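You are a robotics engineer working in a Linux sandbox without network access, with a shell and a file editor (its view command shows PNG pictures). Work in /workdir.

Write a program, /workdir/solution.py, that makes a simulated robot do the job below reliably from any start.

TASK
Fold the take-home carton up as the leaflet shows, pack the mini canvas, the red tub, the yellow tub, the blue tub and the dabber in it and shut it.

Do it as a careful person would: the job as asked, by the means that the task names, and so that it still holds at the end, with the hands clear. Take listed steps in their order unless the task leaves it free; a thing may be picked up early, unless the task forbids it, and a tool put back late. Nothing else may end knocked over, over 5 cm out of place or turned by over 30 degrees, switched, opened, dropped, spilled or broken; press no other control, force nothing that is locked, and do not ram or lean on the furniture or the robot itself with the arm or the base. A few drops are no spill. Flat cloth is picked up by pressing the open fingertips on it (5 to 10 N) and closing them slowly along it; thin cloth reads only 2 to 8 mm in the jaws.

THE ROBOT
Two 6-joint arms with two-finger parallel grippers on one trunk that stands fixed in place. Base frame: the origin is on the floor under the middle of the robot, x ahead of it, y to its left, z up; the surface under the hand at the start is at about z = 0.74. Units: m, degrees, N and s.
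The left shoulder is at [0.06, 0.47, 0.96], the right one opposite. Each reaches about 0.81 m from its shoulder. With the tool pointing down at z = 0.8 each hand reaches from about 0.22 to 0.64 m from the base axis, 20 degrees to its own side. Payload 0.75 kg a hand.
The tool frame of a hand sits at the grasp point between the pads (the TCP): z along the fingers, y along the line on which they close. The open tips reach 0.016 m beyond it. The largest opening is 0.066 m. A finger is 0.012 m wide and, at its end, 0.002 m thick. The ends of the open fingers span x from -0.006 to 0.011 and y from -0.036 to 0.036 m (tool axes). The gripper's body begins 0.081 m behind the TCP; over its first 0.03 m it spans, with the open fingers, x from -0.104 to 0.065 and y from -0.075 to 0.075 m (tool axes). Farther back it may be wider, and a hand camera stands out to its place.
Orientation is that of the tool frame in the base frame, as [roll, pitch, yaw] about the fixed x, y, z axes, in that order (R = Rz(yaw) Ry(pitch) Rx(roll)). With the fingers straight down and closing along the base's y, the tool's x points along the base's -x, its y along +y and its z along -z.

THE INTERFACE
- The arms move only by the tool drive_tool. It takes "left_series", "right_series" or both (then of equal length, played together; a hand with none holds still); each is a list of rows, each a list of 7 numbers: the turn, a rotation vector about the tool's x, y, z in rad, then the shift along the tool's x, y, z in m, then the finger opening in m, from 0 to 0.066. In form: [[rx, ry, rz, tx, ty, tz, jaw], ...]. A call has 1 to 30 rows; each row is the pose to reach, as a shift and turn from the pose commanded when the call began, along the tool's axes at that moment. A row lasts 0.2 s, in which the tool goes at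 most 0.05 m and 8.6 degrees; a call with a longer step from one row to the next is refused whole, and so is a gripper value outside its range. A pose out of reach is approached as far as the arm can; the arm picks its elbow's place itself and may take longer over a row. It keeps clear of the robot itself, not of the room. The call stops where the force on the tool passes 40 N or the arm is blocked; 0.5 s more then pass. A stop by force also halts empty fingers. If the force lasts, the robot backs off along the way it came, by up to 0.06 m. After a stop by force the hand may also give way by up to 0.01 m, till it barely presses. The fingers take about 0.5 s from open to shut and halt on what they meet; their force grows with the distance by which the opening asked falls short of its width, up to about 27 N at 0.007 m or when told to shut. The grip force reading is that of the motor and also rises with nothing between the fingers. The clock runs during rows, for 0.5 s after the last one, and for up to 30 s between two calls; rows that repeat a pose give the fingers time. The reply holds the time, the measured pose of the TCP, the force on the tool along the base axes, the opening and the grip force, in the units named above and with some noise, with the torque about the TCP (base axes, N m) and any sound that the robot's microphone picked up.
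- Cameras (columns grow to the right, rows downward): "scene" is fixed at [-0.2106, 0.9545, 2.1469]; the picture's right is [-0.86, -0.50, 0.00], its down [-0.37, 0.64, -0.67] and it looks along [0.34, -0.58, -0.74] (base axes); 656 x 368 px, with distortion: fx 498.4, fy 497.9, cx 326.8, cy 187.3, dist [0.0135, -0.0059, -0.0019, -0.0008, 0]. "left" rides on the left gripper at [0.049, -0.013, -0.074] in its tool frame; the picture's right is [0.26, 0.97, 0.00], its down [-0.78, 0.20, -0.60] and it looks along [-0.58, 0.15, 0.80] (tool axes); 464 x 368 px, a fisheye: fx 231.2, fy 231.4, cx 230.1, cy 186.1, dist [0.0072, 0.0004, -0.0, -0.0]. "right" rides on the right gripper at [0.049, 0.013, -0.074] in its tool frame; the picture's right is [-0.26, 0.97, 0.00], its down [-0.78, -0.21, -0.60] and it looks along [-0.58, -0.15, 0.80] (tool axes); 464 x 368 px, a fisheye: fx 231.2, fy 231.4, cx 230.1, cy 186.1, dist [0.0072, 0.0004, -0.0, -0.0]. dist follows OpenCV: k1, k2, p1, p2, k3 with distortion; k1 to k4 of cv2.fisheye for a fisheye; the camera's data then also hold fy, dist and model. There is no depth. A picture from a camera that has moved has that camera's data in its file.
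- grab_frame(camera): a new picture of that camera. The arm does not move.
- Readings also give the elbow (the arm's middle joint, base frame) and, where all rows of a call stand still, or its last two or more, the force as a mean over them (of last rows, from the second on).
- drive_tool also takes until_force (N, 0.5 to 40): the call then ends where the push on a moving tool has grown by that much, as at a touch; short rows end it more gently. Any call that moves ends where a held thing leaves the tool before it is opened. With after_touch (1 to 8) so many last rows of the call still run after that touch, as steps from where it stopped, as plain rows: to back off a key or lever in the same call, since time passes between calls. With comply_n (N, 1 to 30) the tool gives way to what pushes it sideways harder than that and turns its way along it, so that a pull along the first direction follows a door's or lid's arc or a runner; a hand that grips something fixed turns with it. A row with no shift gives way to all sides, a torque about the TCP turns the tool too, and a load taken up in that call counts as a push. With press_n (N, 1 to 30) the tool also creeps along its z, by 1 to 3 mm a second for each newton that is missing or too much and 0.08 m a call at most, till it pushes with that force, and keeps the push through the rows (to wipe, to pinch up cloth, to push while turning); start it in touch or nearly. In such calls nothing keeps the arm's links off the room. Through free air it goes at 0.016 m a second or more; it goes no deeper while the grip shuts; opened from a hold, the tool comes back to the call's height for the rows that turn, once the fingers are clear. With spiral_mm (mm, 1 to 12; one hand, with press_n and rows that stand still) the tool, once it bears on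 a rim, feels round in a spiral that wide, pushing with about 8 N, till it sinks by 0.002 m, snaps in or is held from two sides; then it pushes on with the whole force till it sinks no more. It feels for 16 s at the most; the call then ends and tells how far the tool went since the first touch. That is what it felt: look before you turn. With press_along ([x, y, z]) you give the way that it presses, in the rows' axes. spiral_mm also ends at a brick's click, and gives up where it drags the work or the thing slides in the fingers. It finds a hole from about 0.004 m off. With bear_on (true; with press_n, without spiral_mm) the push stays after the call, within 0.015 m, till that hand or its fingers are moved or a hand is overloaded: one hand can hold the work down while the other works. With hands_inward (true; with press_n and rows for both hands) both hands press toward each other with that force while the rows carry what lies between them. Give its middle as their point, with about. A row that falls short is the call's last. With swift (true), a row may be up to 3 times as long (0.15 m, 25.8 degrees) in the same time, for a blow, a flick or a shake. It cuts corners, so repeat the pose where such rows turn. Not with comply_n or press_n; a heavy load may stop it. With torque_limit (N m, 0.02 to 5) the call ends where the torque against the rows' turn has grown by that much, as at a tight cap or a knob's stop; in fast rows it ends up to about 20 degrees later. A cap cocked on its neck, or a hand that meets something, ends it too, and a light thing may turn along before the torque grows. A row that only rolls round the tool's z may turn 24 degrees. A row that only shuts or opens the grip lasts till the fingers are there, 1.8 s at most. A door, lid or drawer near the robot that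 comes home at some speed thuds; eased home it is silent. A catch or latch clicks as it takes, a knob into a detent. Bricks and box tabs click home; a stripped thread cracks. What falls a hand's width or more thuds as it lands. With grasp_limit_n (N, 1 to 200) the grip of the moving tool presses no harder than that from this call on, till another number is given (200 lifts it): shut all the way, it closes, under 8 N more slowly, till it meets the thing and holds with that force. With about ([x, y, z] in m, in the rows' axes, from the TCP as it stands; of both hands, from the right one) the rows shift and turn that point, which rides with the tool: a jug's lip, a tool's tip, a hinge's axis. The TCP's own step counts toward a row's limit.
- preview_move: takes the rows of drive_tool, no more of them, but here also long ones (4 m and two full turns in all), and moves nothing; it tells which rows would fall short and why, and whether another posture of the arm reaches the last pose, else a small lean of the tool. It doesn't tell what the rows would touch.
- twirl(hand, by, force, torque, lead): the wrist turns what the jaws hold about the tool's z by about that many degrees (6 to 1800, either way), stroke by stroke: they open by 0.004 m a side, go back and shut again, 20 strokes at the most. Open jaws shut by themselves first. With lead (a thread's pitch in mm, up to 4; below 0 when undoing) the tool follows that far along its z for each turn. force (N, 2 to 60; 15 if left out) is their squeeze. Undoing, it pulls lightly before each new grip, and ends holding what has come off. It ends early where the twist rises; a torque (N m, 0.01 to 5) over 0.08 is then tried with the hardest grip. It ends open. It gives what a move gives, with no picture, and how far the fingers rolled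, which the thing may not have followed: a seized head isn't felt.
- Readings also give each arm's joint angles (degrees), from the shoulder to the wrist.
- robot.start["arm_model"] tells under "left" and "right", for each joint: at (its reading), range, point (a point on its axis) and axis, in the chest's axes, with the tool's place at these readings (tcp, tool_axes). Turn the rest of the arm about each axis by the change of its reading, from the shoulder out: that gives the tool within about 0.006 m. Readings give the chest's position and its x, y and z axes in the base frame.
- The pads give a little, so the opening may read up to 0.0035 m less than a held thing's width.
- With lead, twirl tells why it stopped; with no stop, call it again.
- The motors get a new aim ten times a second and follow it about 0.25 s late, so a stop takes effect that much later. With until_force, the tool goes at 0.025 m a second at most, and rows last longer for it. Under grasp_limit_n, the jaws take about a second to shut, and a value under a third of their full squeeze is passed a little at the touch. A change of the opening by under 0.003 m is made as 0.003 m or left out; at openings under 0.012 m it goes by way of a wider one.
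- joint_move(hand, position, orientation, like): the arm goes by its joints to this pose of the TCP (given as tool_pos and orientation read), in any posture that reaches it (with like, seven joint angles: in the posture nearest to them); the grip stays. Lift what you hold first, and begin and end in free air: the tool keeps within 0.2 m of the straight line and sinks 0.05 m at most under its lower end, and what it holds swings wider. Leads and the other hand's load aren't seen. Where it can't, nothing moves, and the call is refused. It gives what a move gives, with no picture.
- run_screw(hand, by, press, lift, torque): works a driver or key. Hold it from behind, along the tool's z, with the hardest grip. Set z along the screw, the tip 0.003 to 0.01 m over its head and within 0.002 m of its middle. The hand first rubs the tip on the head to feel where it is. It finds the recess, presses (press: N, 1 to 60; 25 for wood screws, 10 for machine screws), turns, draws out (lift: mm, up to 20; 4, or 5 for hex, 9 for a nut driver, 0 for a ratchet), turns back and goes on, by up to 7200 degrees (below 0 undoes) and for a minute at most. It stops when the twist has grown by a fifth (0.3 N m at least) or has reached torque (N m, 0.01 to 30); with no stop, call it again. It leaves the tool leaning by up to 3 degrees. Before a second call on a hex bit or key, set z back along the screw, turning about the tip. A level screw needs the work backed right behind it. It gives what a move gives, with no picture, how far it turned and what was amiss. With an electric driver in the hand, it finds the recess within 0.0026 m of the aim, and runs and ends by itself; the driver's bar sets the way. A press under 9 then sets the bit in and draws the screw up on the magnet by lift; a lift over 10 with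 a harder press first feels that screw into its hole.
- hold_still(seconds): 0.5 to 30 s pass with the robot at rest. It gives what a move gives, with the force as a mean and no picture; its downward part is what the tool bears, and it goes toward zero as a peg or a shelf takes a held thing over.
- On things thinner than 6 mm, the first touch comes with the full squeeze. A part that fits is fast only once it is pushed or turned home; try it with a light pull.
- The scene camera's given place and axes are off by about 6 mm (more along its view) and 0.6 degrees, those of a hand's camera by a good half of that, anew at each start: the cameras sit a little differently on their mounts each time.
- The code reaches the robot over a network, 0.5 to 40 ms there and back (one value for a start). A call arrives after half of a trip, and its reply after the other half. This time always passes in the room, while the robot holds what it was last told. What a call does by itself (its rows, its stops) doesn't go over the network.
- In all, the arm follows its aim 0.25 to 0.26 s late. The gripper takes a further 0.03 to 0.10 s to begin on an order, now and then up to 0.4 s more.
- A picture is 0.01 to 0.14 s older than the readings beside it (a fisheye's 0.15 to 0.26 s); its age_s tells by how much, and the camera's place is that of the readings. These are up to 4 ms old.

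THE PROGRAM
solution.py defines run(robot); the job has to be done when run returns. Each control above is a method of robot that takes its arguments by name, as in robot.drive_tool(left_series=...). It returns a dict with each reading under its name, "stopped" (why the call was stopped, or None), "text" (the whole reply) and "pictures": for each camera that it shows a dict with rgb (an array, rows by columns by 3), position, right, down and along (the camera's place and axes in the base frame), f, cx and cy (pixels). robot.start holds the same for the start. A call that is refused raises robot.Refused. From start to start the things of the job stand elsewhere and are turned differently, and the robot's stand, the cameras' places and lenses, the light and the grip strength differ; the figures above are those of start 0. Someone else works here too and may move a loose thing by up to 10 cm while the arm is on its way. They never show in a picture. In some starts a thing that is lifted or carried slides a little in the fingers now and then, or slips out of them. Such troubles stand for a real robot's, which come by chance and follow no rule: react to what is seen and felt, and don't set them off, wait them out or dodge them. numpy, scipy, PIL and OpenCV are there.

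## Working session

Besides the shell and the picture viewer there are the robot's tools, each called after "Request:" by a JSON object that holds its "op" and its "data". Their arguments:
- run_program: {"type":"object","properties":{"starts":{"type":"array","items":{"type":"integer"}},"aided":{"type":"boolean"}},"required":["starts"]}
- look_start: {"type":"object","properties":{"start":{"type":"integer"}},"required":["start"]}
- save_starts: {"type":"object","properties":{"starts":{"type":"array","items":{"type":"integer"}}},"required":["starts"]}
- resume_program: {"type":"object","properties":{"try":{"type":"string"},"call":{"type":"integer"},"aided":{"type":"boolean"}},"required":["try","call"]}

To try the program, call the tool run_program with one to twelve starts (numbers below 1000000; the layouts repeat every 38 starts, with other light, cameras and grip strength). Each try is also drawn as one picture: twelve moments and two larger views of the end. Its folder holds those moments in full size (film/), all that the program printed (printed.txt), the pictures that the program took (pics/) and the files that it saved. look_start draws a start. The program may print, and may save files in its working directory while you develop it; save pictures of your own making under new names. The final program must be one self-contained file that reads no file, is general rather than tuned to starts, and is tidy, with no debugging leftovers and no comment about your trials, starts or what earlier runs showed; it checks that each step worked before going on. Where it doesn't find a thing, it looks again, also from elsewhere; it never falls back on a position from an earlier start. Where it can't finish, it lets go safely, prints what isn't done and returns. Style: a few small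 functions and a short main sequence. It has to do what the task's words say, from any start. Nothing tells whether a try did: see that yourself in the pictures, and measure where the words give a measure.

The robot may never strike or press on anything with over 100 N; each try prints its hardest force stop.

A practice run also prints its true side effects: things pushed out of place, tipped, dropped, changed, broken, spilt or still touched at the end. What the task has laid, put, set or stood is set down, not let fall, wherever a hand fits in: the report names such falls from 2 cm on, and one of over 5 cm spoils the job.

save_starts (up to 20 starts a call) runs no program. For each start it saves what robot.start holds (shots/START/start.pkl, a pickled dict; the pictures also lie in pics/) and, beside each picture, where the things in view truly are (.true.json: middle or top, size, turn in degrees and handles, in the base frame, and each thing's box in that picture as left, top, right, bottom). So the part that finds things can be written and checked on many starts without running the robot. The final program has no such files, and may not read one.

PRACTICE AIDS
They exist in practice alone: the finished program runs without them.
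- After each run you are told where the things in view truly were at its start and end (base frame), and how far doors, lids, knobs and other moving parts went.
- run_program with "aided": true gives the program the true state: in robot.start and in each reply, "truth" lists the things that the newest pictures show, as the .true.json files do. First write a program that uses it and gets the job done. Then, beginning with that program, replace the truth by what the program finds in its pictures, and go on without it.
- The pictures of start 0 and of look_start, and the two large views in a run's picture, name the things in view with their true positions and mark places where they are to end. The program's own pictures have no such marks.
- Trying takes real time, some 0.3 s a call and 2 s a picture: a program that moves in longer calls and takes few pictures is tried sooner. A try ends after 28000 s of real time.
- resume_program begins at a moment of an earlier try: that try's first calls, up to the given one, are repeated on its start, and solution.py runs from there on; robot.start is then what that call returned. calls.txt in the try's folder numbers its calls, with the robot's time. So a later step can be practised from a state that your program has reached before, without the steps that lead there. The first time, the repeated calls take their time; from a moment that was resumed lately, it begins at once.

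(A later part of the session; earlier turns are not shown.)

```bash
cd /workdir; cat src/07_rig.py; cat src/05_track.py
```

```text
# ---------------------------------------------------------------- Moving the soft arms
# A row is a true pose of the tool, a finger opening and the force with which the hand is to push there.

STIFFNESS = np.radians([58, 175, 150, 60, 37, 10])
FRICTION = np.array([0.2, 0.85, 0.5, 0.6, 0.35, 0.75])
SAG = np.array([0, -0.25, 0.1, 0, 0, 0])
STAND = np.array([0.177, 0.836])  # x and z of the front top edge of the robot's own stand
PARK = {hand: pose(downward(Y), [0.33, 0, 0.93] + 0.33 * OUTWARD[hand]) for hand in HANDS}


class Arm:
    """One arm's readings and commands."""

    def __init__(self, hand, reply):
        self.hand, self.jaw, self.load = hand, OPEN, None
        self.take(reply)
        self.restart()

    def take(self, reply):
        turn, place, joints, force, self.gap, self.grip = (
            reply[f'{self.hand}_{key}'] for key in ('orientation', 'tool_pos', 'joint angles', 'wrist_force', 'finger_gap', 'grasp_force'))
        self.read = pose(Rotation.from_euler('xyz', turn, degrees=True).as_matrix(), place)
        self.q, self.force = np.delete(joints, 2) * SENSE[self.hand], np.array(force)

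    def restart(self):
        self.command, self.goal, self.aimed, self.push = self.read, self.read, self.q, STILL
        self.slack, self.trim = np.zeros(6), np.zeros(6)

    def opening(self):
        return self.jaw if self.load else OPEN

    def catch_up(self, share=1., most=2):
        """Adds to the next commands what the arm has fallen short by."""
        J = jacobian(self.hand, self.q)[:, :6] * np.repeat([0.1, 1], 3)[:, None]
        miss = np.r_[0.1 * turn_between(self.read, self.goal), (self.goal - self.read)[:3, 3]]
        short = np.degrees(np.linalg.solve(J.T @ J + 1e-4 * np.eye(6), J.T @ miss))
        self.trim, self.aimed = self.trim + np.clip(share * short, -most, most), self.aimed - short

    def order(self, T, push):
        """The pose to command so that the arm comes to T, in spite of its friction, while it pushes with this force."""
        q = np.clip(self.aimed + (solve(self.hand, T) - self.aimed + 180) % 360 - 180, *JOINT_RANGE)
        self.slack = np.clip(self.slack + (q - self.aimed) / 0.3, -1, 1)
        self.aimed, self.goal, self.push = q, T, push
        give = self.slack * FRICTION + SAG + self.trim + push @ jacobian(self.hand, q)[3:, :6] / STIFFNESS
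        return chain(self.hand, np.clip(q + give, *JOINT_RANGE))[0]


def way_points(starts, goals):
    """Even steps from one set of poses to another, turning as the joints would."""
    ends = {hand: (starts[hand], T, solve(hand, starts[hand]), solve(hand, T)) for hand, T in goals.items()}
    size = max(max(abs(q1 - q0).max() / 18, norm((B - A)[:3, 3]) / 0.07, norm(turn_between(A, B)) / 0.3) for A, B, q0, q1 in ends.values())
    return [{hand: pose(chain(hand, q0 + (q1 - q0) * t)[0][:3, :3], (A + (B - A) * t)[:3, 3]) for hand, (A, B, q0, q1) in ends.items()}
            for t in np.linspace(0, 1, int(size + 1.95))[1:]]


def self_room(centres, radii, beside):
    """The least distance in mm from some spheres to the robot's stand and to the spheres of the other arm."""
    gaps = [(norm(centres[:, None] - others) - sizes).min(1) - 0.015 for others, sizes in beside]
    return 1000 * (np.min([norm(np.clip(centres[:, [0, 2]] - STAND, 0, None)), *gaps], 0) - radii).min()


class Rig:
    """The robot, and what is known of the things in front of it."""

    def __init__(self, robot):
        self.robot, self.belief = robot, Belief()
        self.arm = {hand: Arm(hand, robot.start) for hand in HANDS}
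        self.camera = {hand: Camera(robot.start['pictures'][hand], arm.read, arm.gap) for hand, arm in self.arm.items()}
        self.near_edge, self.far_edge, self.boards, self.things = 0., 0.615, [], {}
        self.clicks, self.locked, self.outcomes = 0, {}, []
        self.doing, self.tried, self.bars = None, collections.Counter(), {}

    def tool(self, hand): return self.belief.true_tool(hand, self.arm[hand].read, self.arm[hand].q)
    def wanted(self, hand): return self.belief.true_tool(hand, self.arm[hand].goal, self.arm[hand].aimed)
    def as_read(self, hand, T): return self.belief.true_tool(hand, T, solve(hand, T), -1)
    def angle(self, *names): return sum(self.belief.angles()[name] for name in names)
    def wait(self, seconds): self.take(self.robot.hold_still(seconds=seconds))

    def take(self, reply):
        """Notes a reply. The tabs' clicks tell that the tray is locked; an arm's errors drift as it moves and as its load changes."""
        self.clicks += sum(line.count('click') for line in reply['text'].split('\n') if 'heard' in line)
        if self.clicks >= len(SLOTS):
            self.locked = TRAY
        for hand, arm in self.arm.items():
            q, force = arm.q, arm.force
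            arm.take(reply)
            moved = abs(arm.q - q)
            unrest = min(moved.max() / 3, 1) + norm(arm.force - force) / 15 * (moved.max() > 0.15)
            drift = np.radians(0.006 * moved + unrest * np.array([0.05, 0.05, 0.07, 0.2, 0.2, 0.2]))
            self.belief.loosen(Belief.ARM[hand], [*drift, *[min(moved.max(), 30) * 2e-5] * 3])

    def views(self, hands):
        time.sleep(0.25)
        return [View(self.robot.grab_frame(camera=hand)['pictures'][hand]['rgb'], self.camera[hand], self.arm[hand]) for hand in hands]

    def adopt(self, views, beliefs):
        """Takes over the one of these beliefs that fits the views best, if it fits at all."""
        best = max((belief.seeing(views) for belief in beliefs), key=lambda belief: belief.score)
        self.told(views, beliefs, best) #dev
        if best.share > 0.5:
            self.belief = best
        for view in views:
            view.eye = self.belief.eye(view)
        return self.belief is best

    def check(self, *hands, guesses=({},), shift=0.002):
        """Looks at the carton, which may have been pushed by about shift, and will only go on if it is recognised."""
        views = self.views(hands)
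        for doubt in (shift, 0.01 + shift):
            self.adopt(views, [self.belief.jostled(doubt).guessing(guess) for guess in guesses])
            if self.belief.views is views and self.belief.share > 0.65:
                break
        if self.belief.views is not views:
            raise Upset('the carton does not look as expected')

    def room(self, hand, T, panels=(), beside=()):
        """The least distance in mm from an arm to the table, the leaflet, these panels, the robot's stand and the other arm."""
        centres, radii = balls(hand, T)
        x, y, z = centres.T
        gaps = [z - TABLE_Z, np.maximum(self.far_edge + 0.36 * (z - TABLE_Z) - x, abs(y) - 0.22)]
        for frame, bounds in zip(panels, HULLS):
            p = apply(inv(frame), centres)
            gaps.append(np.hypot(np.clip(beyond(bounds, p), 0, None), p[:, 2]))
        return min(1000 * (np.min(gaps, 0) - radii).min(), self_room(centres, radii, beside))

    def off_boards(self, points):
        """The least distance in mm from these points to the boards and what lies on them."""
        gaps = [np.maximum(beyond(BOARD_HULL, apply(inv(board), points)), points[:, 2] - TABLE_Z - 0.026).min() for board in self.boards]
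        return 1000 * min(gaps, default=1)

    def send(self, rows, **options):
        """Plays rows of commanded pose and opening, split so that no step and no call is too long."""
        even, limit = {hand: [] for hand in rows}, 3 if options.get('swift') else 1
        for step in zip(*(zip([(self.arm[hand].command,)] + series, series) for hand, series in rows.items())):
            count = int(max(max(norm((b[0] - a[0])[:3, 3]) / 0.049, norm(turn_between(a[0], b[0])) / 0.148) for a, b in step) / limit) + 1
            for hand, (a, b) in zip(rows, step):
                even[hand] += [(between(a[0], b[0], (i + 1) / count), b[1]) for i in range(count)]
        while even[hand]:
            done = self.play({hand: series[:30] for hand, series in even.items()}, options)
            rest = {hand: series[done:] for hand, series in even.items()}
            if done < min(30, len(even[hand])):
                return self.send(rest, **options)
            even = rest

    def play(self, rows, options):
        """Makes one call and returns how many rows it took. Card that slips from the fingers ends a call, but is no upset."""
        call = {}
        for hand, series in rows.items():
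            arm = self.arm[hand]
            local = [(inv(arm.command) @ T, float(np.clip(jaw, 0, OPEN))) for T, jaw in series]
            call[hand + '_series'] = [[*Rotation.from_matrix(T[:3, :3]).as_rotvec().tolist(), *T[:3, 3].tolist(), jaw] for T, jaw in local]
        try:
            reply = self.robot.drive_tool(**call, **options)
        except self.robot.Refused as refusal:
            raise Upset(refusal) from None
        self.take(reply)
        slipped = re.search(r'row (\d+).*left the tool', reply['stopped'] or '')
        for hand, series in rows.items():
            arm = self.arm[hand]
            arm.command, arm.jaw = arm.read if slipped else series[-1][0], series[-1][1]
        if slipped and not any(arm.load for arm in self.arm.values()):
            return int(slipped[1]) - 1
        if reply['stopped'] or 'out of reach' in reply['text']:
            for hand in rows:
                self.arm[hand].restart()
            raise Upset(reply['stopped'] or 'a pose was out of reach')
        return len(series)

    def drive(self, plans, step=0.03, turn=7., jaws_first=False, **options):
        """Takes each hand through its rows, all together and in even steps. In a row without a pose the hand stays."""
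        rows, knots = {hand: [] for hand in plans}, []
        jaws_first = jaws_first and any(abs(plan[0][1] - self.arm[hand].jaw) > 0.008 for hand, plan in plans.items())
        for hand, plan in plans.items():
            arm = self.arm[hand]
            rows[hand] += [(arm.command, plan[0][1])] * bool(jaws_first)
            line = [(arm.goal, plan[0][1] if jaws_first else arm.jaw, arm.push)]
            line += [(arm.goal if T is None else self.as_read(hand, T), jaw, push) for T, jaw, push in plan]
            knots.append(zip(line, line[1:]))
        for ends in zip(*knots):
            count = int(max(max(norm((b[0] - a[0])[:3, 3]) / step, np.degrees(norm(turn_between(a[0], b[0]))) / turn) for a, b in ends)) + 1
            for (hand, (a, b)), t in itertools.product(zip(plans, ends), np.arange(1, count + 1) / count):
                rows[hand].append((self.arm[hand].order(between(a[0], b[0], t), a[2] + (b[2] - a[2]) * t), a[1] + (b[1] - a[1]) * t))
        self.send(rows, **options)

    def enter(self, rows, within=0.002):
        """Brings hands exactly to these rows, which lie in free air."""
        grip = {} if any(self.arm[hand].load for hand in rows) else dict(grasp_limit_n=200)
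        self.drive({hand: [row] for hand, row in rows.items()}, jaws_first=True, **grip)
        off = [hand for hand, row in rows.items() if norm(apply(row[0], TIP) - apply(self.tool(hand), TIP)) > within
               or norm(turn_between(self.tool(hand), row[0])) > 15 * within]
        for hand in off:
            self.arm[hand].catch_up()
        if off:
            self.drive({hand: [rows[hand]] for hand in off})

    def above(self, T, height):
        """A pose raised by at least height in mm, and so far that open fingers clear the card even if the arm sags."""
        card = self.belief.points()
        lacking = [card[norm(card[:, :2] - tip[:2]) < 0.04, 2].max(initial=0) + 0.03 - tip[2] for tip in fingertips(T, OPEN)]
        return raised(T, max(height, 1000 * max(lacking)))

    def travel(self, goals):
        """Up, across and down through free air, as high and as wide of the other hand as it takes. A hand without a goal parks."""
        goals, starts = {**PARK, **goals}, {hand: self.wanted(hand) for hand in HANDS}
        card, panels = self.belief.points(), self.belief.frames()

        def aloft(hand, T, higher, wider):
            line = np.linspace(apply(starts[hand], TIP), apply(goals[hand], TIP), 12)
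            ceiling = card[norm(card[:, None, :2] - line[:, :2]).min(1) < 0.07, 2].max(initial=0.795) + 0.035 + higher
            return shifted(T, Z * max(0, ceiling - apply(T, TIP)[2]) + wider * OUTWARD[hand])

        routes = []
        for detour in ((0, 0), (0, 0.04), (0.04, 0), (0.04, 0.04), (0.04, 0.09), (0.09, 0.09)):
            up, over = ({hand: aloft(hand, T, *detour) for hand, T in poses.items()} for poses in (starts, goals))
            across = way_points(up, over)
            play = min((self.room(hand, at[hand], panels, [balls(other(hand), at[other(hand)])]) for at in across[:-1] for hand in HANDS), default=99)
            routes.append((play, way_points(starts, up) + across + way_points(over, goals) if len(across) > 1 else way_points(starts, goals)))
            if play > 8:
                break
        route = max(routes, key=lambda option: option[0])[1] or [goals]
        for arm in self.arm.values():
            arm.trim = np.zeros(6)
        self.drive({hand: [(at[hand], arm.opening(), STILL) for at in route] for hand, arm in self.arm.items()}, 0.1, 22, swift=True)

    def withdraw(self, hands=HANDS):
        """Lifts hands straight off the work and opens them."""
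        plans = {}
        for hand in hands:
            arm, T = self.arm[hand], self.wanted(hand)
            clear = self.above(T, 0)
            top = raised(clear, max(0, 1000 * (TABLE_Z + 0.1 - apply(clear, TIP)[2])))
            if (top - T)[2, 3] > 0.004 or arm.jaw < arm.opening():
                arm.trim = np.zeros(6)
                plans[hand] = [(between(T, clear, 0.15), arm.jaw, STILL), (clear, arm.jaw, STILL), (top, arm.opening(), STILL)]
        if plans:
            self.drive(plans, 0.045)

    def retreat(self):
        """Lets go of the card and lifts one hand after the other after an upset, and brings the commands back in step with the arms."""
        for aside in (0, 0.04, 0.04, 0.04):
            try:
                for hand in sorted(HANDS, key=lambda hand: -apply(self.tool(hand), TIP)[2]):
                    arm, T = self.arm[hand], self.tool(hand)
                    jaw = arm.jaw if arm.load or arm.gap < 0.0015 else max(arm.jaw, arm.gap + 0.016)
                    top = shifted(raised(T, max(15, 1000 * (0.87 - T[2, 3]))), aside * (X * (T[0, 3] < 0.34) + 0.4 * OUTWARD[hand]))
                    arm.trim = np.zeros(6)
                    self.drive({hand: [(at, jaw, STILL) for at in (T, T, raised(T, 15), top)]})
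                for hand, arm in self.arm.items():
                    q = np.clip(solve(hand, arm.read), *JOINT_RANGE)
                    T = chain(hand, q)[0]
                    turn, like = Rotation.from_matrix(T[:3, :3]).as_euler('xyz', degrees=True), np.insert(q * SENSE[hand], 2, 0)
                    self.take(self.robot.joint_move(hand=hand, position=T[:3, 3].tolist(), orientation=turn.tolist(), like=like.tolist()))
                    arm.restart()
                    arm.command = T
                return
            except (Upset, self.robot.Refused):
                continue


# ---------------------------------------------------------------- Keeping track of the carton

class Belief:
    """A Kalman filter over the carton's pose, its crease angles and the errors of both arms."""
    ANGLES, ARM = slice(6, 20), {'left': slice(20, 29), 'right': slice(29, 38)}

    def __init__(self):
        self.start, self.x = on_table(0, 0, 0), np.zeros(38)
        self.P = np.diag(np.square([0.003] * 20 + [*np.radians([0.5, 0.6, 0.8, 2, 2, 2]), 0.002, 0.002, 0.002] * 2))
        self.views, self.score, self.edges, self.found = None, 0., np.zeros(len(NAMES)), np.zeros(len(NAMES))

    @property
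    def share(self): return self.found.sum() / (self.edges.sum() + 5)
    def carton(self): return turned(self.start, self.x[:3], self.x[3:6])
    def angles(self): return dict(zip(HINGES, np.degrees(self.x[self.ANGLES])))
    def frames(self): return self.carton() @ np.array([*fold(self.angles()).values()])
    def loosen(self, part, sd): self.P[part, part] += np.diag(np.square(sd))

    def points(self):
        frames = self.frames()[EDGE_PANEL]
        return np.einsum('nij,nj->ni', frames[:, :3, :3], EDGE_POINT) + frames[:, :3, 3]

    def anew(self, parts=(), values=(), sds=()):
        """A copy with some parts of the state set afresh."""
        new = Belief()
        new.start, new.x, new.P = self.start, self.x.copy(), self.P.copy()
        for i, value, sd in zip(parts, values, sds):
            new.P[i, :] = new.P[:, i] = 0
            new.x[i], new.P[i, i] = value, sd ** 2
        return new

    def guessing(self, angles, sd=7):
        return self.anew([6 + HINGES.index(name) for name in angles], np.radians([*angles.values()]), [np.radians(sd)] * len(angles))

    def jostled(self, shift):
        """A copy in which the carton may have been pushed by about this much."""
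        new = self.anew()
        new.loosen(slice(2, 5), [5 * shift, shift, shift])
        return new

    def placed(self, T, shift=0.012, turn=3):
        """A copy in which the carton lies flat on the table within about this much of a pose."""
        new = self.anew(range(6), [0] * 6, [0.003, 0.003, np.radians(turn), shift, shift, 0.0003])
        new.start = on_table(*T[:2, 3], yaw_of(T))
        return new

    def true_tool(self, hand, T, q, sense=1):
        """Where a tool that is read at T really is; with sense -1, the reverse."""
        error = sense * jacobian(hand, q) @ self.x[self.ARM[hand]]
        return turned(T, error[:3], error[3:])

    def eye(self, view):
        return self.true_tool(view.hand, view.read, view.q) @ view.camera.mount

    def sight(self, view):
        """The edges in view: pixel, normal, kind (face, far side of a cut, fold, flat crease), whether they lie against the
        table, the derivative of their shift by the state, their panel and their weight."""
        frames, eye, project = self.frames(), self.eye(view), view.camera.project
        R, top, crease = frames[EDGE_PANEL, :3, :3], EDGE_POINT[:, 2] > 0, EDGE_CREASE >= 0
        bend = np.where(crease, self.x[5 + EDGE_CREASE], 0)
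        out, up = np.einsum('nij,nj->ni', R, EDGE_OUT), R[:, :, 2] * np.where(top, 1, -1)[:, None]
        p = self.points() - out * (top * np.tan(np.clip(bend, 0, 2.1) / 2) * CARD / 2)[:, None]
        uv, far = project(p, eye), norm(eye[:3, 3] - p)
        face, cut = (((eye[:3, 3] - p) * normal).sum(1) / far > 0.05 for normal in (up, out))
        k = np.flatnonzero((face | cut & ~crease) & (uv > 3).all(1) & (uv < np.subtract(view.rgb.shape[1::-1], 4)).all(1) & (p[:, 2] > TABLE_Z - 0.02))
        k = k[view.fingers[uv[k, 1].astype(int), uv[k, 0].astype(int)] == 0]
        hits = panel_hits(frames, eye[:3, 3], p[k])
        for own in (EDGE_PANEL, np.where(crease, EDGE_CREASE, EDGE_PANEL)):
            hits[own[k], np.arange(len(k))] = np.inf
        clear = hits.min(0) > 1 - 0.0005 / far[k]
        k, backed = k[clear], np.isfinite(hits.min(0)[clear])
        p, uv, face, cut, crease, bend, out, up = (a[k] for a in (p, uv, face, cut, crease, bend, out, up))
        by_shift = np.stack([(project(p + 1e-4 * e, eye) - uv) / 1e-4 for e in np.eye(3)], -1)
        along = np.einsum('nij,nj->ni', by_shift, np.cross(up, out))
        normal = along[:, ::-1] * [1, -1] / norm(along)[:, None]
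        normal *= np.sign(np.einsum('ni,nij,nj->n', normal, by_shift, np.where(face[:, None], out, up)))[:, None]
        g = np.einsum('ni,nij->nj', normal, by_shift)
        J = np.zeros((len(k), 38))
        J[:, :6] = np.c_[np.cross(p - frames[0, :3, 3], g), g]
        for j, name in enumerate(HINGES):
            J[:, 6 + j] = MOVED_BY[EDGE_PANEL[k], j] * (np.cross(p - apply(frames[j + 1], PANELS[name][1]), g) @ frames[j + 1, :3, :3] @ PANELS[name][2])
        J[:, self.ARM[view.hand]] = -np.c_[np.cross(p - view.read[:3, 3], g), g] @ jacobian(view.hand, view.q)
        kind = np.where(crease, np.where(abs(bend) < 0.45, 3, 2), np.where(face, np.where(cut | ~backed, 0, 2), 1))
        thin = abs((g * up).sum(1)) * CARD < 2.5
        outline = ~backed & (kind != 3) & (~cut | crease | thin & (p[:, 2] > TABLE_Z + 0.015))
        weight = np.clip(norm(along) / 800, 0, 1) * ~(thin & (kind == 1)) * np.array([1, 0.5, 0.5, 0.25])[kind]
        return [a[weight > 0] for a in (uv, normal, kind, outline, J, EDGE_PANEL[k], weight)]

    def fitted(self, view):
        """A copy that is fitted to a picture, with each panel's edges in view, those that were found, and a score to compare guesses by."""
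        new, info = self.anew(), np.linalg.inv(self.P)
        for doubt in (1, 0.6, 0.35, 0.2, 0.12, 0.07, 0.04, 0, 0):
            uv, normal, kind, outline, J, panel, weight = new.sight(view)
            if len(uv) < 15:
                return self.anew()
            sd = np.clip(doubt * np.sqrt(((J @ self.P) * J).sum(1)), 0, 20) + 0.8
            d, strength, hidden = view.edge_profiles(uv, normal, kind, outline, int(min(40, 2.5 * np.percentile(sd, 90))))
            before, after = np.roll(strength, 1, 1), np.roll(strength, -1, 1)
            likely = ((strength >= before) & (strength > after) & (abs(d) < d[-1])) * np.clip((strength - 0.012) / 0.08, 0, 1) * (1 + strength)
            at = d + (d[1] - d[0]) * np.clip((after - before) / (2 * (2 * strength - before - after) + 1e-6), -0.5, 0.5)
            weight, change = weight * ~hidden, np.zeros(38)
            for _ in range(4):
                pull = likely * np.exp(-0.5 * ((at - (J @ change)[:, None]) / sd[:, None]) ** 2)
                total = pull.sum(1)
                trust = weight / (total + 0.15) / (2 * sd) ** 2
                A = J.T @ (J * (trust * total)[:, None]) + info
                change = np.linalg.solve(A, J.T @ (trust * (pull * at).sum(1)) - info @ (new.x - self.x))
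            new.x += change
        P, moved = np.linalg.inv(A), new.x - self.x
        new.edges, new.found = (np.bincount(panel, part, len(NAMES)) for part in (weight, weight * (total > 0.15)))
        new.P, new.score = (P + P.T) / 2, (1.7 * new.found - 0.7 * new.edges).sum() - 0.5 * moved @ info @ moved
        new.debug = uv, normal, kind, hidden, total, (pull * at).sum(1) / (total + 1e-9) #dev
        return new

    def seeing(self, views):
        """A copy that is fitted to those of the pictures that bear it out."""
        new, fits = self.anew(), []
        for view in views:
            fits.append(new.fitted(view))
            new = fits[-1] if fits[-1].share > 0.45 else new
        new.views = views
        new.score, new.edges, new.found = (sum(parts) for parts in zip(*((fit.score, fit.edges, fit.found) for fit in fits)))
        new.fits = " ".join(f"{fit.share:.2f}x{fit.edges.sum():.0f}" for fit in fits) #dev
        return new

    def mended(self, views, fixed):
        """This fitted belief, or a clearly better one with other angles for the panels that fit worst."""
        best, lack = self, (self.edges - 1.3 * self.found) * [name in HINGES and name not in fixed for name in NAMES]
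        for i in [i for i in lack.argsort()[:-3:-1] if lack[i] > 3]:
            angles = best.angles()[NAMES[i]] + np.array([0, -14, 14, -30, 30, -48])
            same, *others = (best.guessing({NAMES[i]: angle}, 6).seeing(views) for angle in angles[(angles > -25) & (angles < 115) | (angles == angles[0])])
            rivals = [rival for rival in others if rival.found[i] > max(same.found[i] + 4, 0.75 * rival.edges[i]) and rival.score > same.score + 6]
            best = max(rivals, key=lambda belief: belief.score, default=same if same.found[i] > best.found[i] + 4 else best)
        return best
```

```bash
cd /workdir; cat src/01_geo.py src/02_kin.py src/03_model.py src/04_view.py
```

```text
"""Folds the take-home carton, packs the art things in it and shuts it.

The hand cameras keep track of the carton's place, its crease angles and the arms' own errors. Each fold is made by one
hand while the other holds the carton down, and is looked at afterwards and repeated if need be. Folded card springs
back, so every flap is taken well past the angle at which it is to stay.

Poses are 4 x 4 matrices in metres; angles are in degrees; places on the carton are in millimetres.
"""
import collections
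import itertools
import re
import time

import cv2
import numpy as np
from scipy.spatial import ConvexHull
from scipy.spatial.transform import Rotation

HANDS = ('left', 'right')
X, Y, Z = np.eye(3)
OUTWARD = {'left': Y, 'right': -Y}
STILL = np.zeros(3)
TABLE_Z = 0.74


class Upset(Exception):
    """A move did not go as planned."""


class GaveUp(Exception):
    """The job can't be finished."""


# ---------------------------------------------------------------- Geometry

def sind(angle): return np.sin(np.radians(angle))
def cosd(angle): return np.cos(np.radians(angle))
def way(angle): return np.exp(1j * np.radians(angle))
def norm(v): return np.linalg.norm(v, axis=-1)
def unit(v): return np.asarray(v, float) / (np.linalg.norm(v) + 1e-12)
def rot(axis, angle): return cv2.Rodrigues(unit(axis) * np.radians(angle))[0]
def inv(T): return pose(T[:3, :3].T, -T[:3, :3].T @ T[:3, 3])
def apply(T, points): return np.asarray(points) @ T[:3, :3].T + T[:3, 3]
def yaw_of(T): return np.degrees(np.arctan2(T[1, 0], T[0, 0]))
def on_table(x, y, yaw): return pose(rot(Z, yaw), [x, y, TABLE_Z])
def shifted(T, shift): return pose(T[:3, :3], T[:3, 3] + shift)
def raised(T, mm): return shifted(T, Z * mm / 1000)
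def turn_between(A, B): return Rotation.from_matrix(B[:3, :3] @ A[:3, :3].T).as_rotvec()
def turned(T, turn, shift): return pose(cv2.Rodrigues(turn)[0] @ T[:3, :3], T[:3, 3] + shift)
def between(A, B, t): return turned(A, turn_between(A, B) * t, (B - A)[:3, 3] * t)
def steps(start, end, size): return np.linspace(start, end, int(abs(end - start) / size) + 2)
def other(hand): return HANDS[hand == 'left']


def pose(R, place):
    T = np.eye(4)
    T[:3, :3], T[:3, 3] = R, place
    return T


def downward(closing):
    """The tool's axes with the fingers straight down, closing along a level direction."""
    return np.column_stack([np.cross(Z, closing), closing, -Z])


# ---------------------------------------------------------------- The arms' build

SHOULDER = {'left': np.array([0.06, 0.47, 0.96]), 'right': np.array([0.06, -0.47, 0.96])}
UPPER, KINK, FORE, HAND = np.hypot(0.3, 0.06), np.degrees(np.arctan(0.2)), 0.3, 0.1997
TOOL = np.array([[0, 0, 1], [0, 1, 0], [-1, 0, 0.]])
SENSE = {'left': np.array([-1, 1, 1, -1, 1, -1]), 'right': np.ones(6)}
JOINT_RANGE = np.array([[-174, -103, 22, -174, -104, -174], [174, 69, 177, 174, 125, 174]])
OPEN = 0.066
TIP = np.array([0.0037, 0, 0.016])
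FINGER = np.array([(-1.2, 0, 16), (8.6, 0, 16), (8.6, 2.2, 16), (21, 18, -28), (28, 27, -50), (19, 28, -52), (16, 26, -76),
                   (19, 8, -89), (-27, 0, -60)]) / 1000
BULK = np.array([(0, y, -92, 23) for y in (-56, -28, 0, 28, 56)]
                + [(-76, 0, -120, 33), (-35, 0, -120, 33), (42, -10, -88, 24), (42, 10, -88, 24), (0, 0, -160, 36), (0, 0, -200, 40)]) / 1000


def chain(hand, q):
    """The tool's pose at these joint angles, and each joint's point and axis."""
    waist, shoulder = rot(Z, q[0]), SHOULDER[hand]
    elbow = shoulder + waist @ rot(Y, q[1] + KINK) @ Z * UPPER
    fore = waist @ rot(Y, q[1] + q[2] - 90)
    wrist, rolled = elbow + fore[:, 0] * FORE, fore @ rot(X, q[3])
    last = rolled @ rot(Y, q[4]) @ rot(X, q[5])
    return (pose(last @ TOOL, wrist + last[:, 0] * HAND), np.array([shoulder, shoulder, elbow, wrist, wrist, wrist]),
            np.array([Z, waist[:, 1], waist[:, 1], fore[:, 0], rolled[:, 1], last[:, 0]]))


def to_wrist(hand, T):
    return T[:3, 3] - HAND * T[:3, 2] - SHOULDER[hand]


def solve(hand, T):
    """The joint angles that bring the tool to a pose, or as near as the stretched arm gets."""
    d = to_wrist(hand, T)
    waist = np.degrees(np.arctan2(d[1], d[0]))
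    bend = np.degrees(np.arccos(np.clip((d @ d - UPPER ** 2 - FORE ** 2) / (2 * UPPER * FORE), -1, 0.987)))
    lean = np.degrees(np.arctan2(np.hypot(d[0], d[1]), d[2])) - np.angle(UPPER + FORE * way(bend), deg=True)
    M = (rot(Z, waist) @ rot(Y, lean + bend - 90)).T @ T[:3, :3] @ TOOL.T
    wrist = np.degrees([np.arctan2(M[1, 0], -M[2, 0]), np.arccos(np.clip(M[0, 0], -1, 1)), np.arctan2(M[0, 1], M[0, 2])])
    return np.array([waist, lean - KINK, bend + KINK, *wrist])


def jacobian(hand, q):
    """The tool's turn and shift for each joint's turn, and for a plain shift."""
    T, points, axes = chain(hand, q)
    return np.block([[axes.T, np.zeros((3, 3))], [np.cross(axes, T[:3, 3] - points).T, np.eye(3)]])


def fingertips(T, gap):
    return apply(T, [TIP - Y * gap / 2, TIP + Y * gap / 2])


def balls(hand, T):
    """Centres and radii of spheres that cover a gripper's body and its forearm."""
    elbow, wrist = chain(hand, solve(hand, T))[1][2:4]
    return np.vstack([apply(T, BULK[:, :3]), np.linspace(elbow, wrist, 6)[:-1]]), np.r_[BULK[:, 3], [0.04] * 5]


def comfort(hand, poses):
    """How many degrees the arm has left to its nearest limit on its way through these poses."""
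    q = np.unwrap([solve(hand, T) for T in poses], period=360, axis=0).T
    beyond = np.clip(norm([to_wrist(hand, T) for T in poses]) - 0.604, 0, None)
    return np.min([70 - q[1], (q[2] - 25) / 2 - 300 * beyond, (176 - q[2]) / 2, q[4] - 12, 126 - q[4], *(175 - abs(q[[3, 5]])) / 2])


# ---------------------------------------------------------------- The carton's build
# Its frame lies under the middle of the base, with y toward the lid. L and R are its left and right as seen from the front
# wall; fear and bear are the front and back ears.

CARD = 0.0028
SPAN = dict(side=48.5, front=48.2, top=6.8, inner=44.6, back=48., lid=183.2, wing=40.6, flap=38.7)
SLOTS = [np.array([(k * 33, -92.1), (k * 69.5, -92.1), (k * 69.5, -87.3), (k * 33, -87.3)][::-k]) / 1000 for k in (-1, 1)]


def cut_blank():
    """For each panel its parent, a point on its crease, the crease's axis and its outline on the flat blank."""
    middle = dict(base=(None, 0, 1, [(91.5, -96.5), (91.5, 96.5)]),
                  front=('base', -96.5, -1, [(93.6, -144.7), (93.6, -96.5)]),
                  top=('front', -144.7, -1, [(89.7, -151.5), (90, -144.7)]),
                  inner=('top', -151.5, -1, [(32.5, -196.1), (35, -199), (66, -199), (68.5, -196.1), (86.6, -196.1), (89.7, -151.5)]),
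                  back=('base', 96.5, 1, [(92, 96.5), (92, 144.5)]),
                  lid=('back', 144.5, 1, [(86.7, 144.5), (86.7, 327.7)]),
                  flap=('lid', 327.7, 1, [(81.5, 327.7), (69.5, 366.4)]))
    right = dict(side=('base', (91.5, 0), (0, -1), [(91.5, -93.3), (140, -93.3), (140, 93.3), (91.5, 93.3)]),
                 fear=('side', (0, -93.3), (-1, 0), [(95.3, -152), (128, -152), (138.1, -133), (138.1, -93.3), (95.3, -93.3)]),
                 bear=('side', (0, 93.3), (1, 0), [(95.3, 93.3), (138.1, 93.3), (138.1, 128), (128, 147.1), (95.3, 147.1)]),
                 wing=('lid', (86.7, 0), (0, -1), [(86.7, 149.2), (97, 152.4), (107, 160.6), (117, 173.6), (127.3, 193), (127.3, 304.5), (86.7, 320.2)]))
    panels = {name: (parent, (0, y), (sense, 0), half + [(-u, v) for u, v in half[::-1]]) for name, (parent, y, sense, half) in middle.items()}
    for (end, k), (name, (parent, point, axis, outline)) in itertools.product((('L', -1), ('R', 1)), right.items()):
        panels[name + end] = parent + end * (parent in right), (k * point[0], point[1]), (axis[0], k * axis[1]), [(k * u, v) for u, v in outline][::k]
    return {name: (parent, np.array([*point, 500 * CARD]) / 1000, np.array([*axis, 0.]), np.array(outline) / 1000)
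            for name, (parent, point, axis, outline) in panels.items()}


PANELS = cut_blank()
NAMES = list(PANELS)
HINGES = NAMES[1:]


def lineage(name):
    return [] if name == 'base' else lineage(PANELS[name][0]) + [name]


def fold(angles):
    """Each panel's pose in the carton's frame at these crease angles."""
    frames = {'base': np.eye(4)}
    for name in HINGES:
        parent, point, axis, _ = PANELS[name]
        R = rot(axis, angles.get(name, 0.))
        frames[name] = frames[parent] @ pose(R, point - R @ point)
    return frames


def hull(outline):
    """Outward normals and distances of the lines that bound an outline."""
    planes = ConvexHull(outline).equations
    return planes[:, :2], -planes[:, 2]


def beyond(bounds, points):
    """How far points lie outside a hull, seen from above; below 0 inside it."""
    return (points[..., :2] @ bounds[0].T - bounds[1]).max(-1)


MOVED_BY = np.array([[hinge in lineage(name) for hinge in HINGES] for name in NAMES])
HULLS = [hull(PANELS[name][3]) for name in NAMES]


def border_points():
    """Points along the panels' borders: panel, place, outward normal, and the panel that is creased on there (or -1)."""
    found = []
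    for i, name in enumerate(NAMES):
        for outline in [PANELS[name][3]] + SLOTS * (name == 'base'):
            for a, b in zip(outline, np.roll(outline, -1, 0)):
                out, count = unit([(b - a)[1], -(b - a)[0]]), round(norm(b - a) / 0.005)
                for p in a + np.outer(np.arange(count) + 0.5, b - a) / max(count, 1):
                    joined = [j for j, bounds in enumerate(HULLS) if j != i and beyond(bounds, p + 0.0005 * out) < 0]
                    if not joined or joined[0] > i:
                        found += [(i, (*p, z), (*out, 0), joined[0] if joined else -1) for z in (0, CARD)]
    return [np.array(column) for column in zip(*found)]


EDGE_PANEL, EDGE_POINT, EDGE_OUT, EDGE_CREASE = border_points()


def panel_hits(frames, eye, points):
    """For each panel, where the line of sight to each point meets it (1 is at the point), or inf."""
    hits = np.full((len(NAMES), len(points)), np.inf)
    for i, bounds in enumerate(HULLS):
        start = apply(inv(frames[i]), eye)
        ray = apply(inv(frames[i]), points) - start
        for z in (0.0003, CARD - 0.0003):
            t = (z - start[2]) / np.where(abs(ray[:, 2]) < 1e-9, 1e-9, ray[:, 2])
            hits[i] = np.minimum(hits[i], np.where((beyond(bounds, start + ray * t[:, None]) < -0.0003) & (t > 0), t, np.inf))
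    return hits


# ---------------------------------------------------------------- The hand cameras

class Camera:
    """A hand camera: its fisheye lens, and its mount on the tool as fitted to the fingers in its picture."""

    def __init__(self, picture, tool, gap):
        self.f = np.array([picture['f'], picture.get('fy', picture['f'])])
        self.centre = np.array([picture['cx'], picture['cy']])
        self.bend = [*np.asarray(picture.get('dist', []), float)[3::-1], 1]
        axes = Rotation.from_matrix(np.column_stack([picture['right'], picture['down'], picture['along']])).as_matrix()
        self.mount = self.fit_mount(picture['rgb'].max(2), inv(tool) @ pose(axes, picture['position']), gap)
        self.tint = np.zeros(3)

    def project(self, points, eye):
        p = apply(inv(eye), points)
        off_axis = np.hypot(p[..., 0], p[..., 1]) + 1e-12
        angle = np.arctan2(off_axis, p[..., 2])
        return p[..., :2] * (angle * np.polyval(self.bend, angle * angle) / off_axis)[..., None] * self.f + self.centre

    @staticmethod
    def finger_edges(gap):
        """Points on the fingers' outlines, with the direction of each."""
        lines = [((-1.18, .03, 16), (-.346, .092, -1), np.linspace(2, 50, 20), 1), ((-1.18, .03, 16), (1, 0, 0), np.linspace(1.95, 7.8, 6), -1),
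                 ((8.57, 2.2, 16), (.209, .406, -1), np.linspace(2, 35, 20), -1)]
        both = [((np.add(start, np.multiply(along, d)) / 1000 + Y * gap / 2) * [1, k, 1], np.multiply(along, [1, k, 1]) * k * sense)
                for k in (-1, 1) for start, along, spread, sense in lines for d in spread]
        return map(np.array, zip(*both))

    def fit_mount(self, grey, given, gap):
        points, along = self.finger_edges(gap)
        x, prior = np.zeros(6), np.diag(np.repeat([0.005, 0.0035], 3) ** -2)
        def seen(x, shift=0.): return self.project(points + shift, turned(given, x[:3], x[3:]))
        for reach in (25, 15, 8, 4, 3, 2):
            uv = seen(x)
            normal = (seen(x, along * 1e-4) - uv)[:, ::-1] * [-1, 1]
            normal /= norm(normal)[:, None]
            d = np.arange(-reach - 1, reach + 1.01, 0.5)
            lines = (uv[:, None] + normal[:, None] * d[:, None]).astype(np.float32)
            smooth = cv2.GaussianBlur(np.minimum(grey, 255 if reach < 5 else 110).astype(np.float32), (0, 0), 0.7)
            profile, d = cv2.remap(smooth, lines[..., 0], lines[..., 1], cv2.INTER_LINEAR), d[1:-1]
            rise = np.clip(profile[:, 2:] - profile[:, :-2], 0, None)
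            from_dark = rise * (profile[:, 1:-1] < 170)
            peak = (from_dark * np.exp(-0.5 * (d / reach) ** 2)).argmax(1)
            mass = (rise * (abs(np.arange(len(d)) - peak[:, None]) <= 3)) ** 2
            found = uv + normal * (mass @ d / (mass.sum(1) + 1e-9))[:, None]
            for _ in range(6):
                miss, *nudged = [((seen(x + 1e-5 * e) - found) * normal).sum(1) for e in np.eye(7, 6, -1)]
                J = (nudged - miss).T / 1e-5
                weight = (from_dark.max(1) > 5) / (max(0.5, reach / 4) ** 2 + miss ** 2)
                x = x - np.linalg.solve(J.T @ (J * weight[:, None]) + prior, J.T @ (weight * miss) + prior @ x)
        return turned(given, x[:3], x[3:])


class View:
    """A hand camera's picture with the arm's readings; blind marks the fingers and whatever is too dark to judge."""

    def __init__(self, rgb, camera, arm):
        self.rgb, self.camera, self.hand, self.read, self.q = rgb, camera, arm.hand, arm.read, arm.q
        self.eye = arm.read @ camera.mount
        self.fingers = np.zeros(rgb.shape[:2], np.uint8)
        cv2.circle(self.fingers, tuple(map(int, camera.centre)), 550, 1, 640)
        for k in (-1, 1):
            finger = camera.project((FINGER + Y * arm.gap / 2) * [1, k, 1], camera.mount)
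            cv2.fillConvexPoly(self.fingers, cv2.convexHull(finger.astype(np.int32)), 1)
        light = np.percentile(rgb[self.fingers == 0][:, 0], 85)
        dark = cv2.morphologyEx((rgb.max(2) < 0.33 * light).astype(np.uint8), cv2.MORPH_OPEN, np.ones((6, 6)))
        self.blind = cv2.dilate(dark | self.fingers, np.ones((7, 7))).astype(np.float32)
        self.log = np.log(rgb.astype(np.float32) + 8)
        self.shade, self.warmth = np.log(rgb[..., 0] + np.float32(0.25 * light)), self.log[..., 0] - self.log[..., 1]

    def edge_profiles(self, uv, normal, kind, outline, reach):
        """Shifts along each edge's normal, how strongly the picture shows the edge at each, and which edges are hidden."""
        fine = 2 if reach < 8 else 1
        d, two = np.arange(-reach - 2, reach + 2.1, 1 / fine), 2 * fine

        def sample(image, aside, border=0):
            lines = (uv[:, None] + normal[:, None] * d[:, None] + aside * normal[:, None, ::-1] * [1, -1]).astype(np.float32)
            return cv2.remap(image, lines[..., 0], lines[..., 1], cv2.INTER_LINEAR, borderValue=border)

        def across(image, blur):
            image = cv2.GaussianBlur(image, (0, 0), blur + reach / 25)
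            profile = sum(sample(image, aside) for aside in (-2, 0, 2)) / 3
            return profile, profile[:, fine:-3 * fine] - profile[:, 3 * fine:-fine]

        shade, drop = across(self.shade, 0.6)
        groove = np.minimum(shade[:, :-2 * two], shade[:, 2 * two:]) - shade[:, two:-two]
        strength = np.choose(kind[:, None], [drop, -drop, 1.5 * abs(drop), 3 * groove])
        strength = np.maximum(strength, outline[:, None] * np.maximum(0.4 * abs(drop), 2 * (across(self.warmth, 1.2)[1] - 0.012)))
        hidden = sample(self.blind, 0, 1)[:, two:-two] > 0
        return d[two:-two], np.where(hidden, 0, strength), hidden[:, hidden.shape[1] // 2]
```

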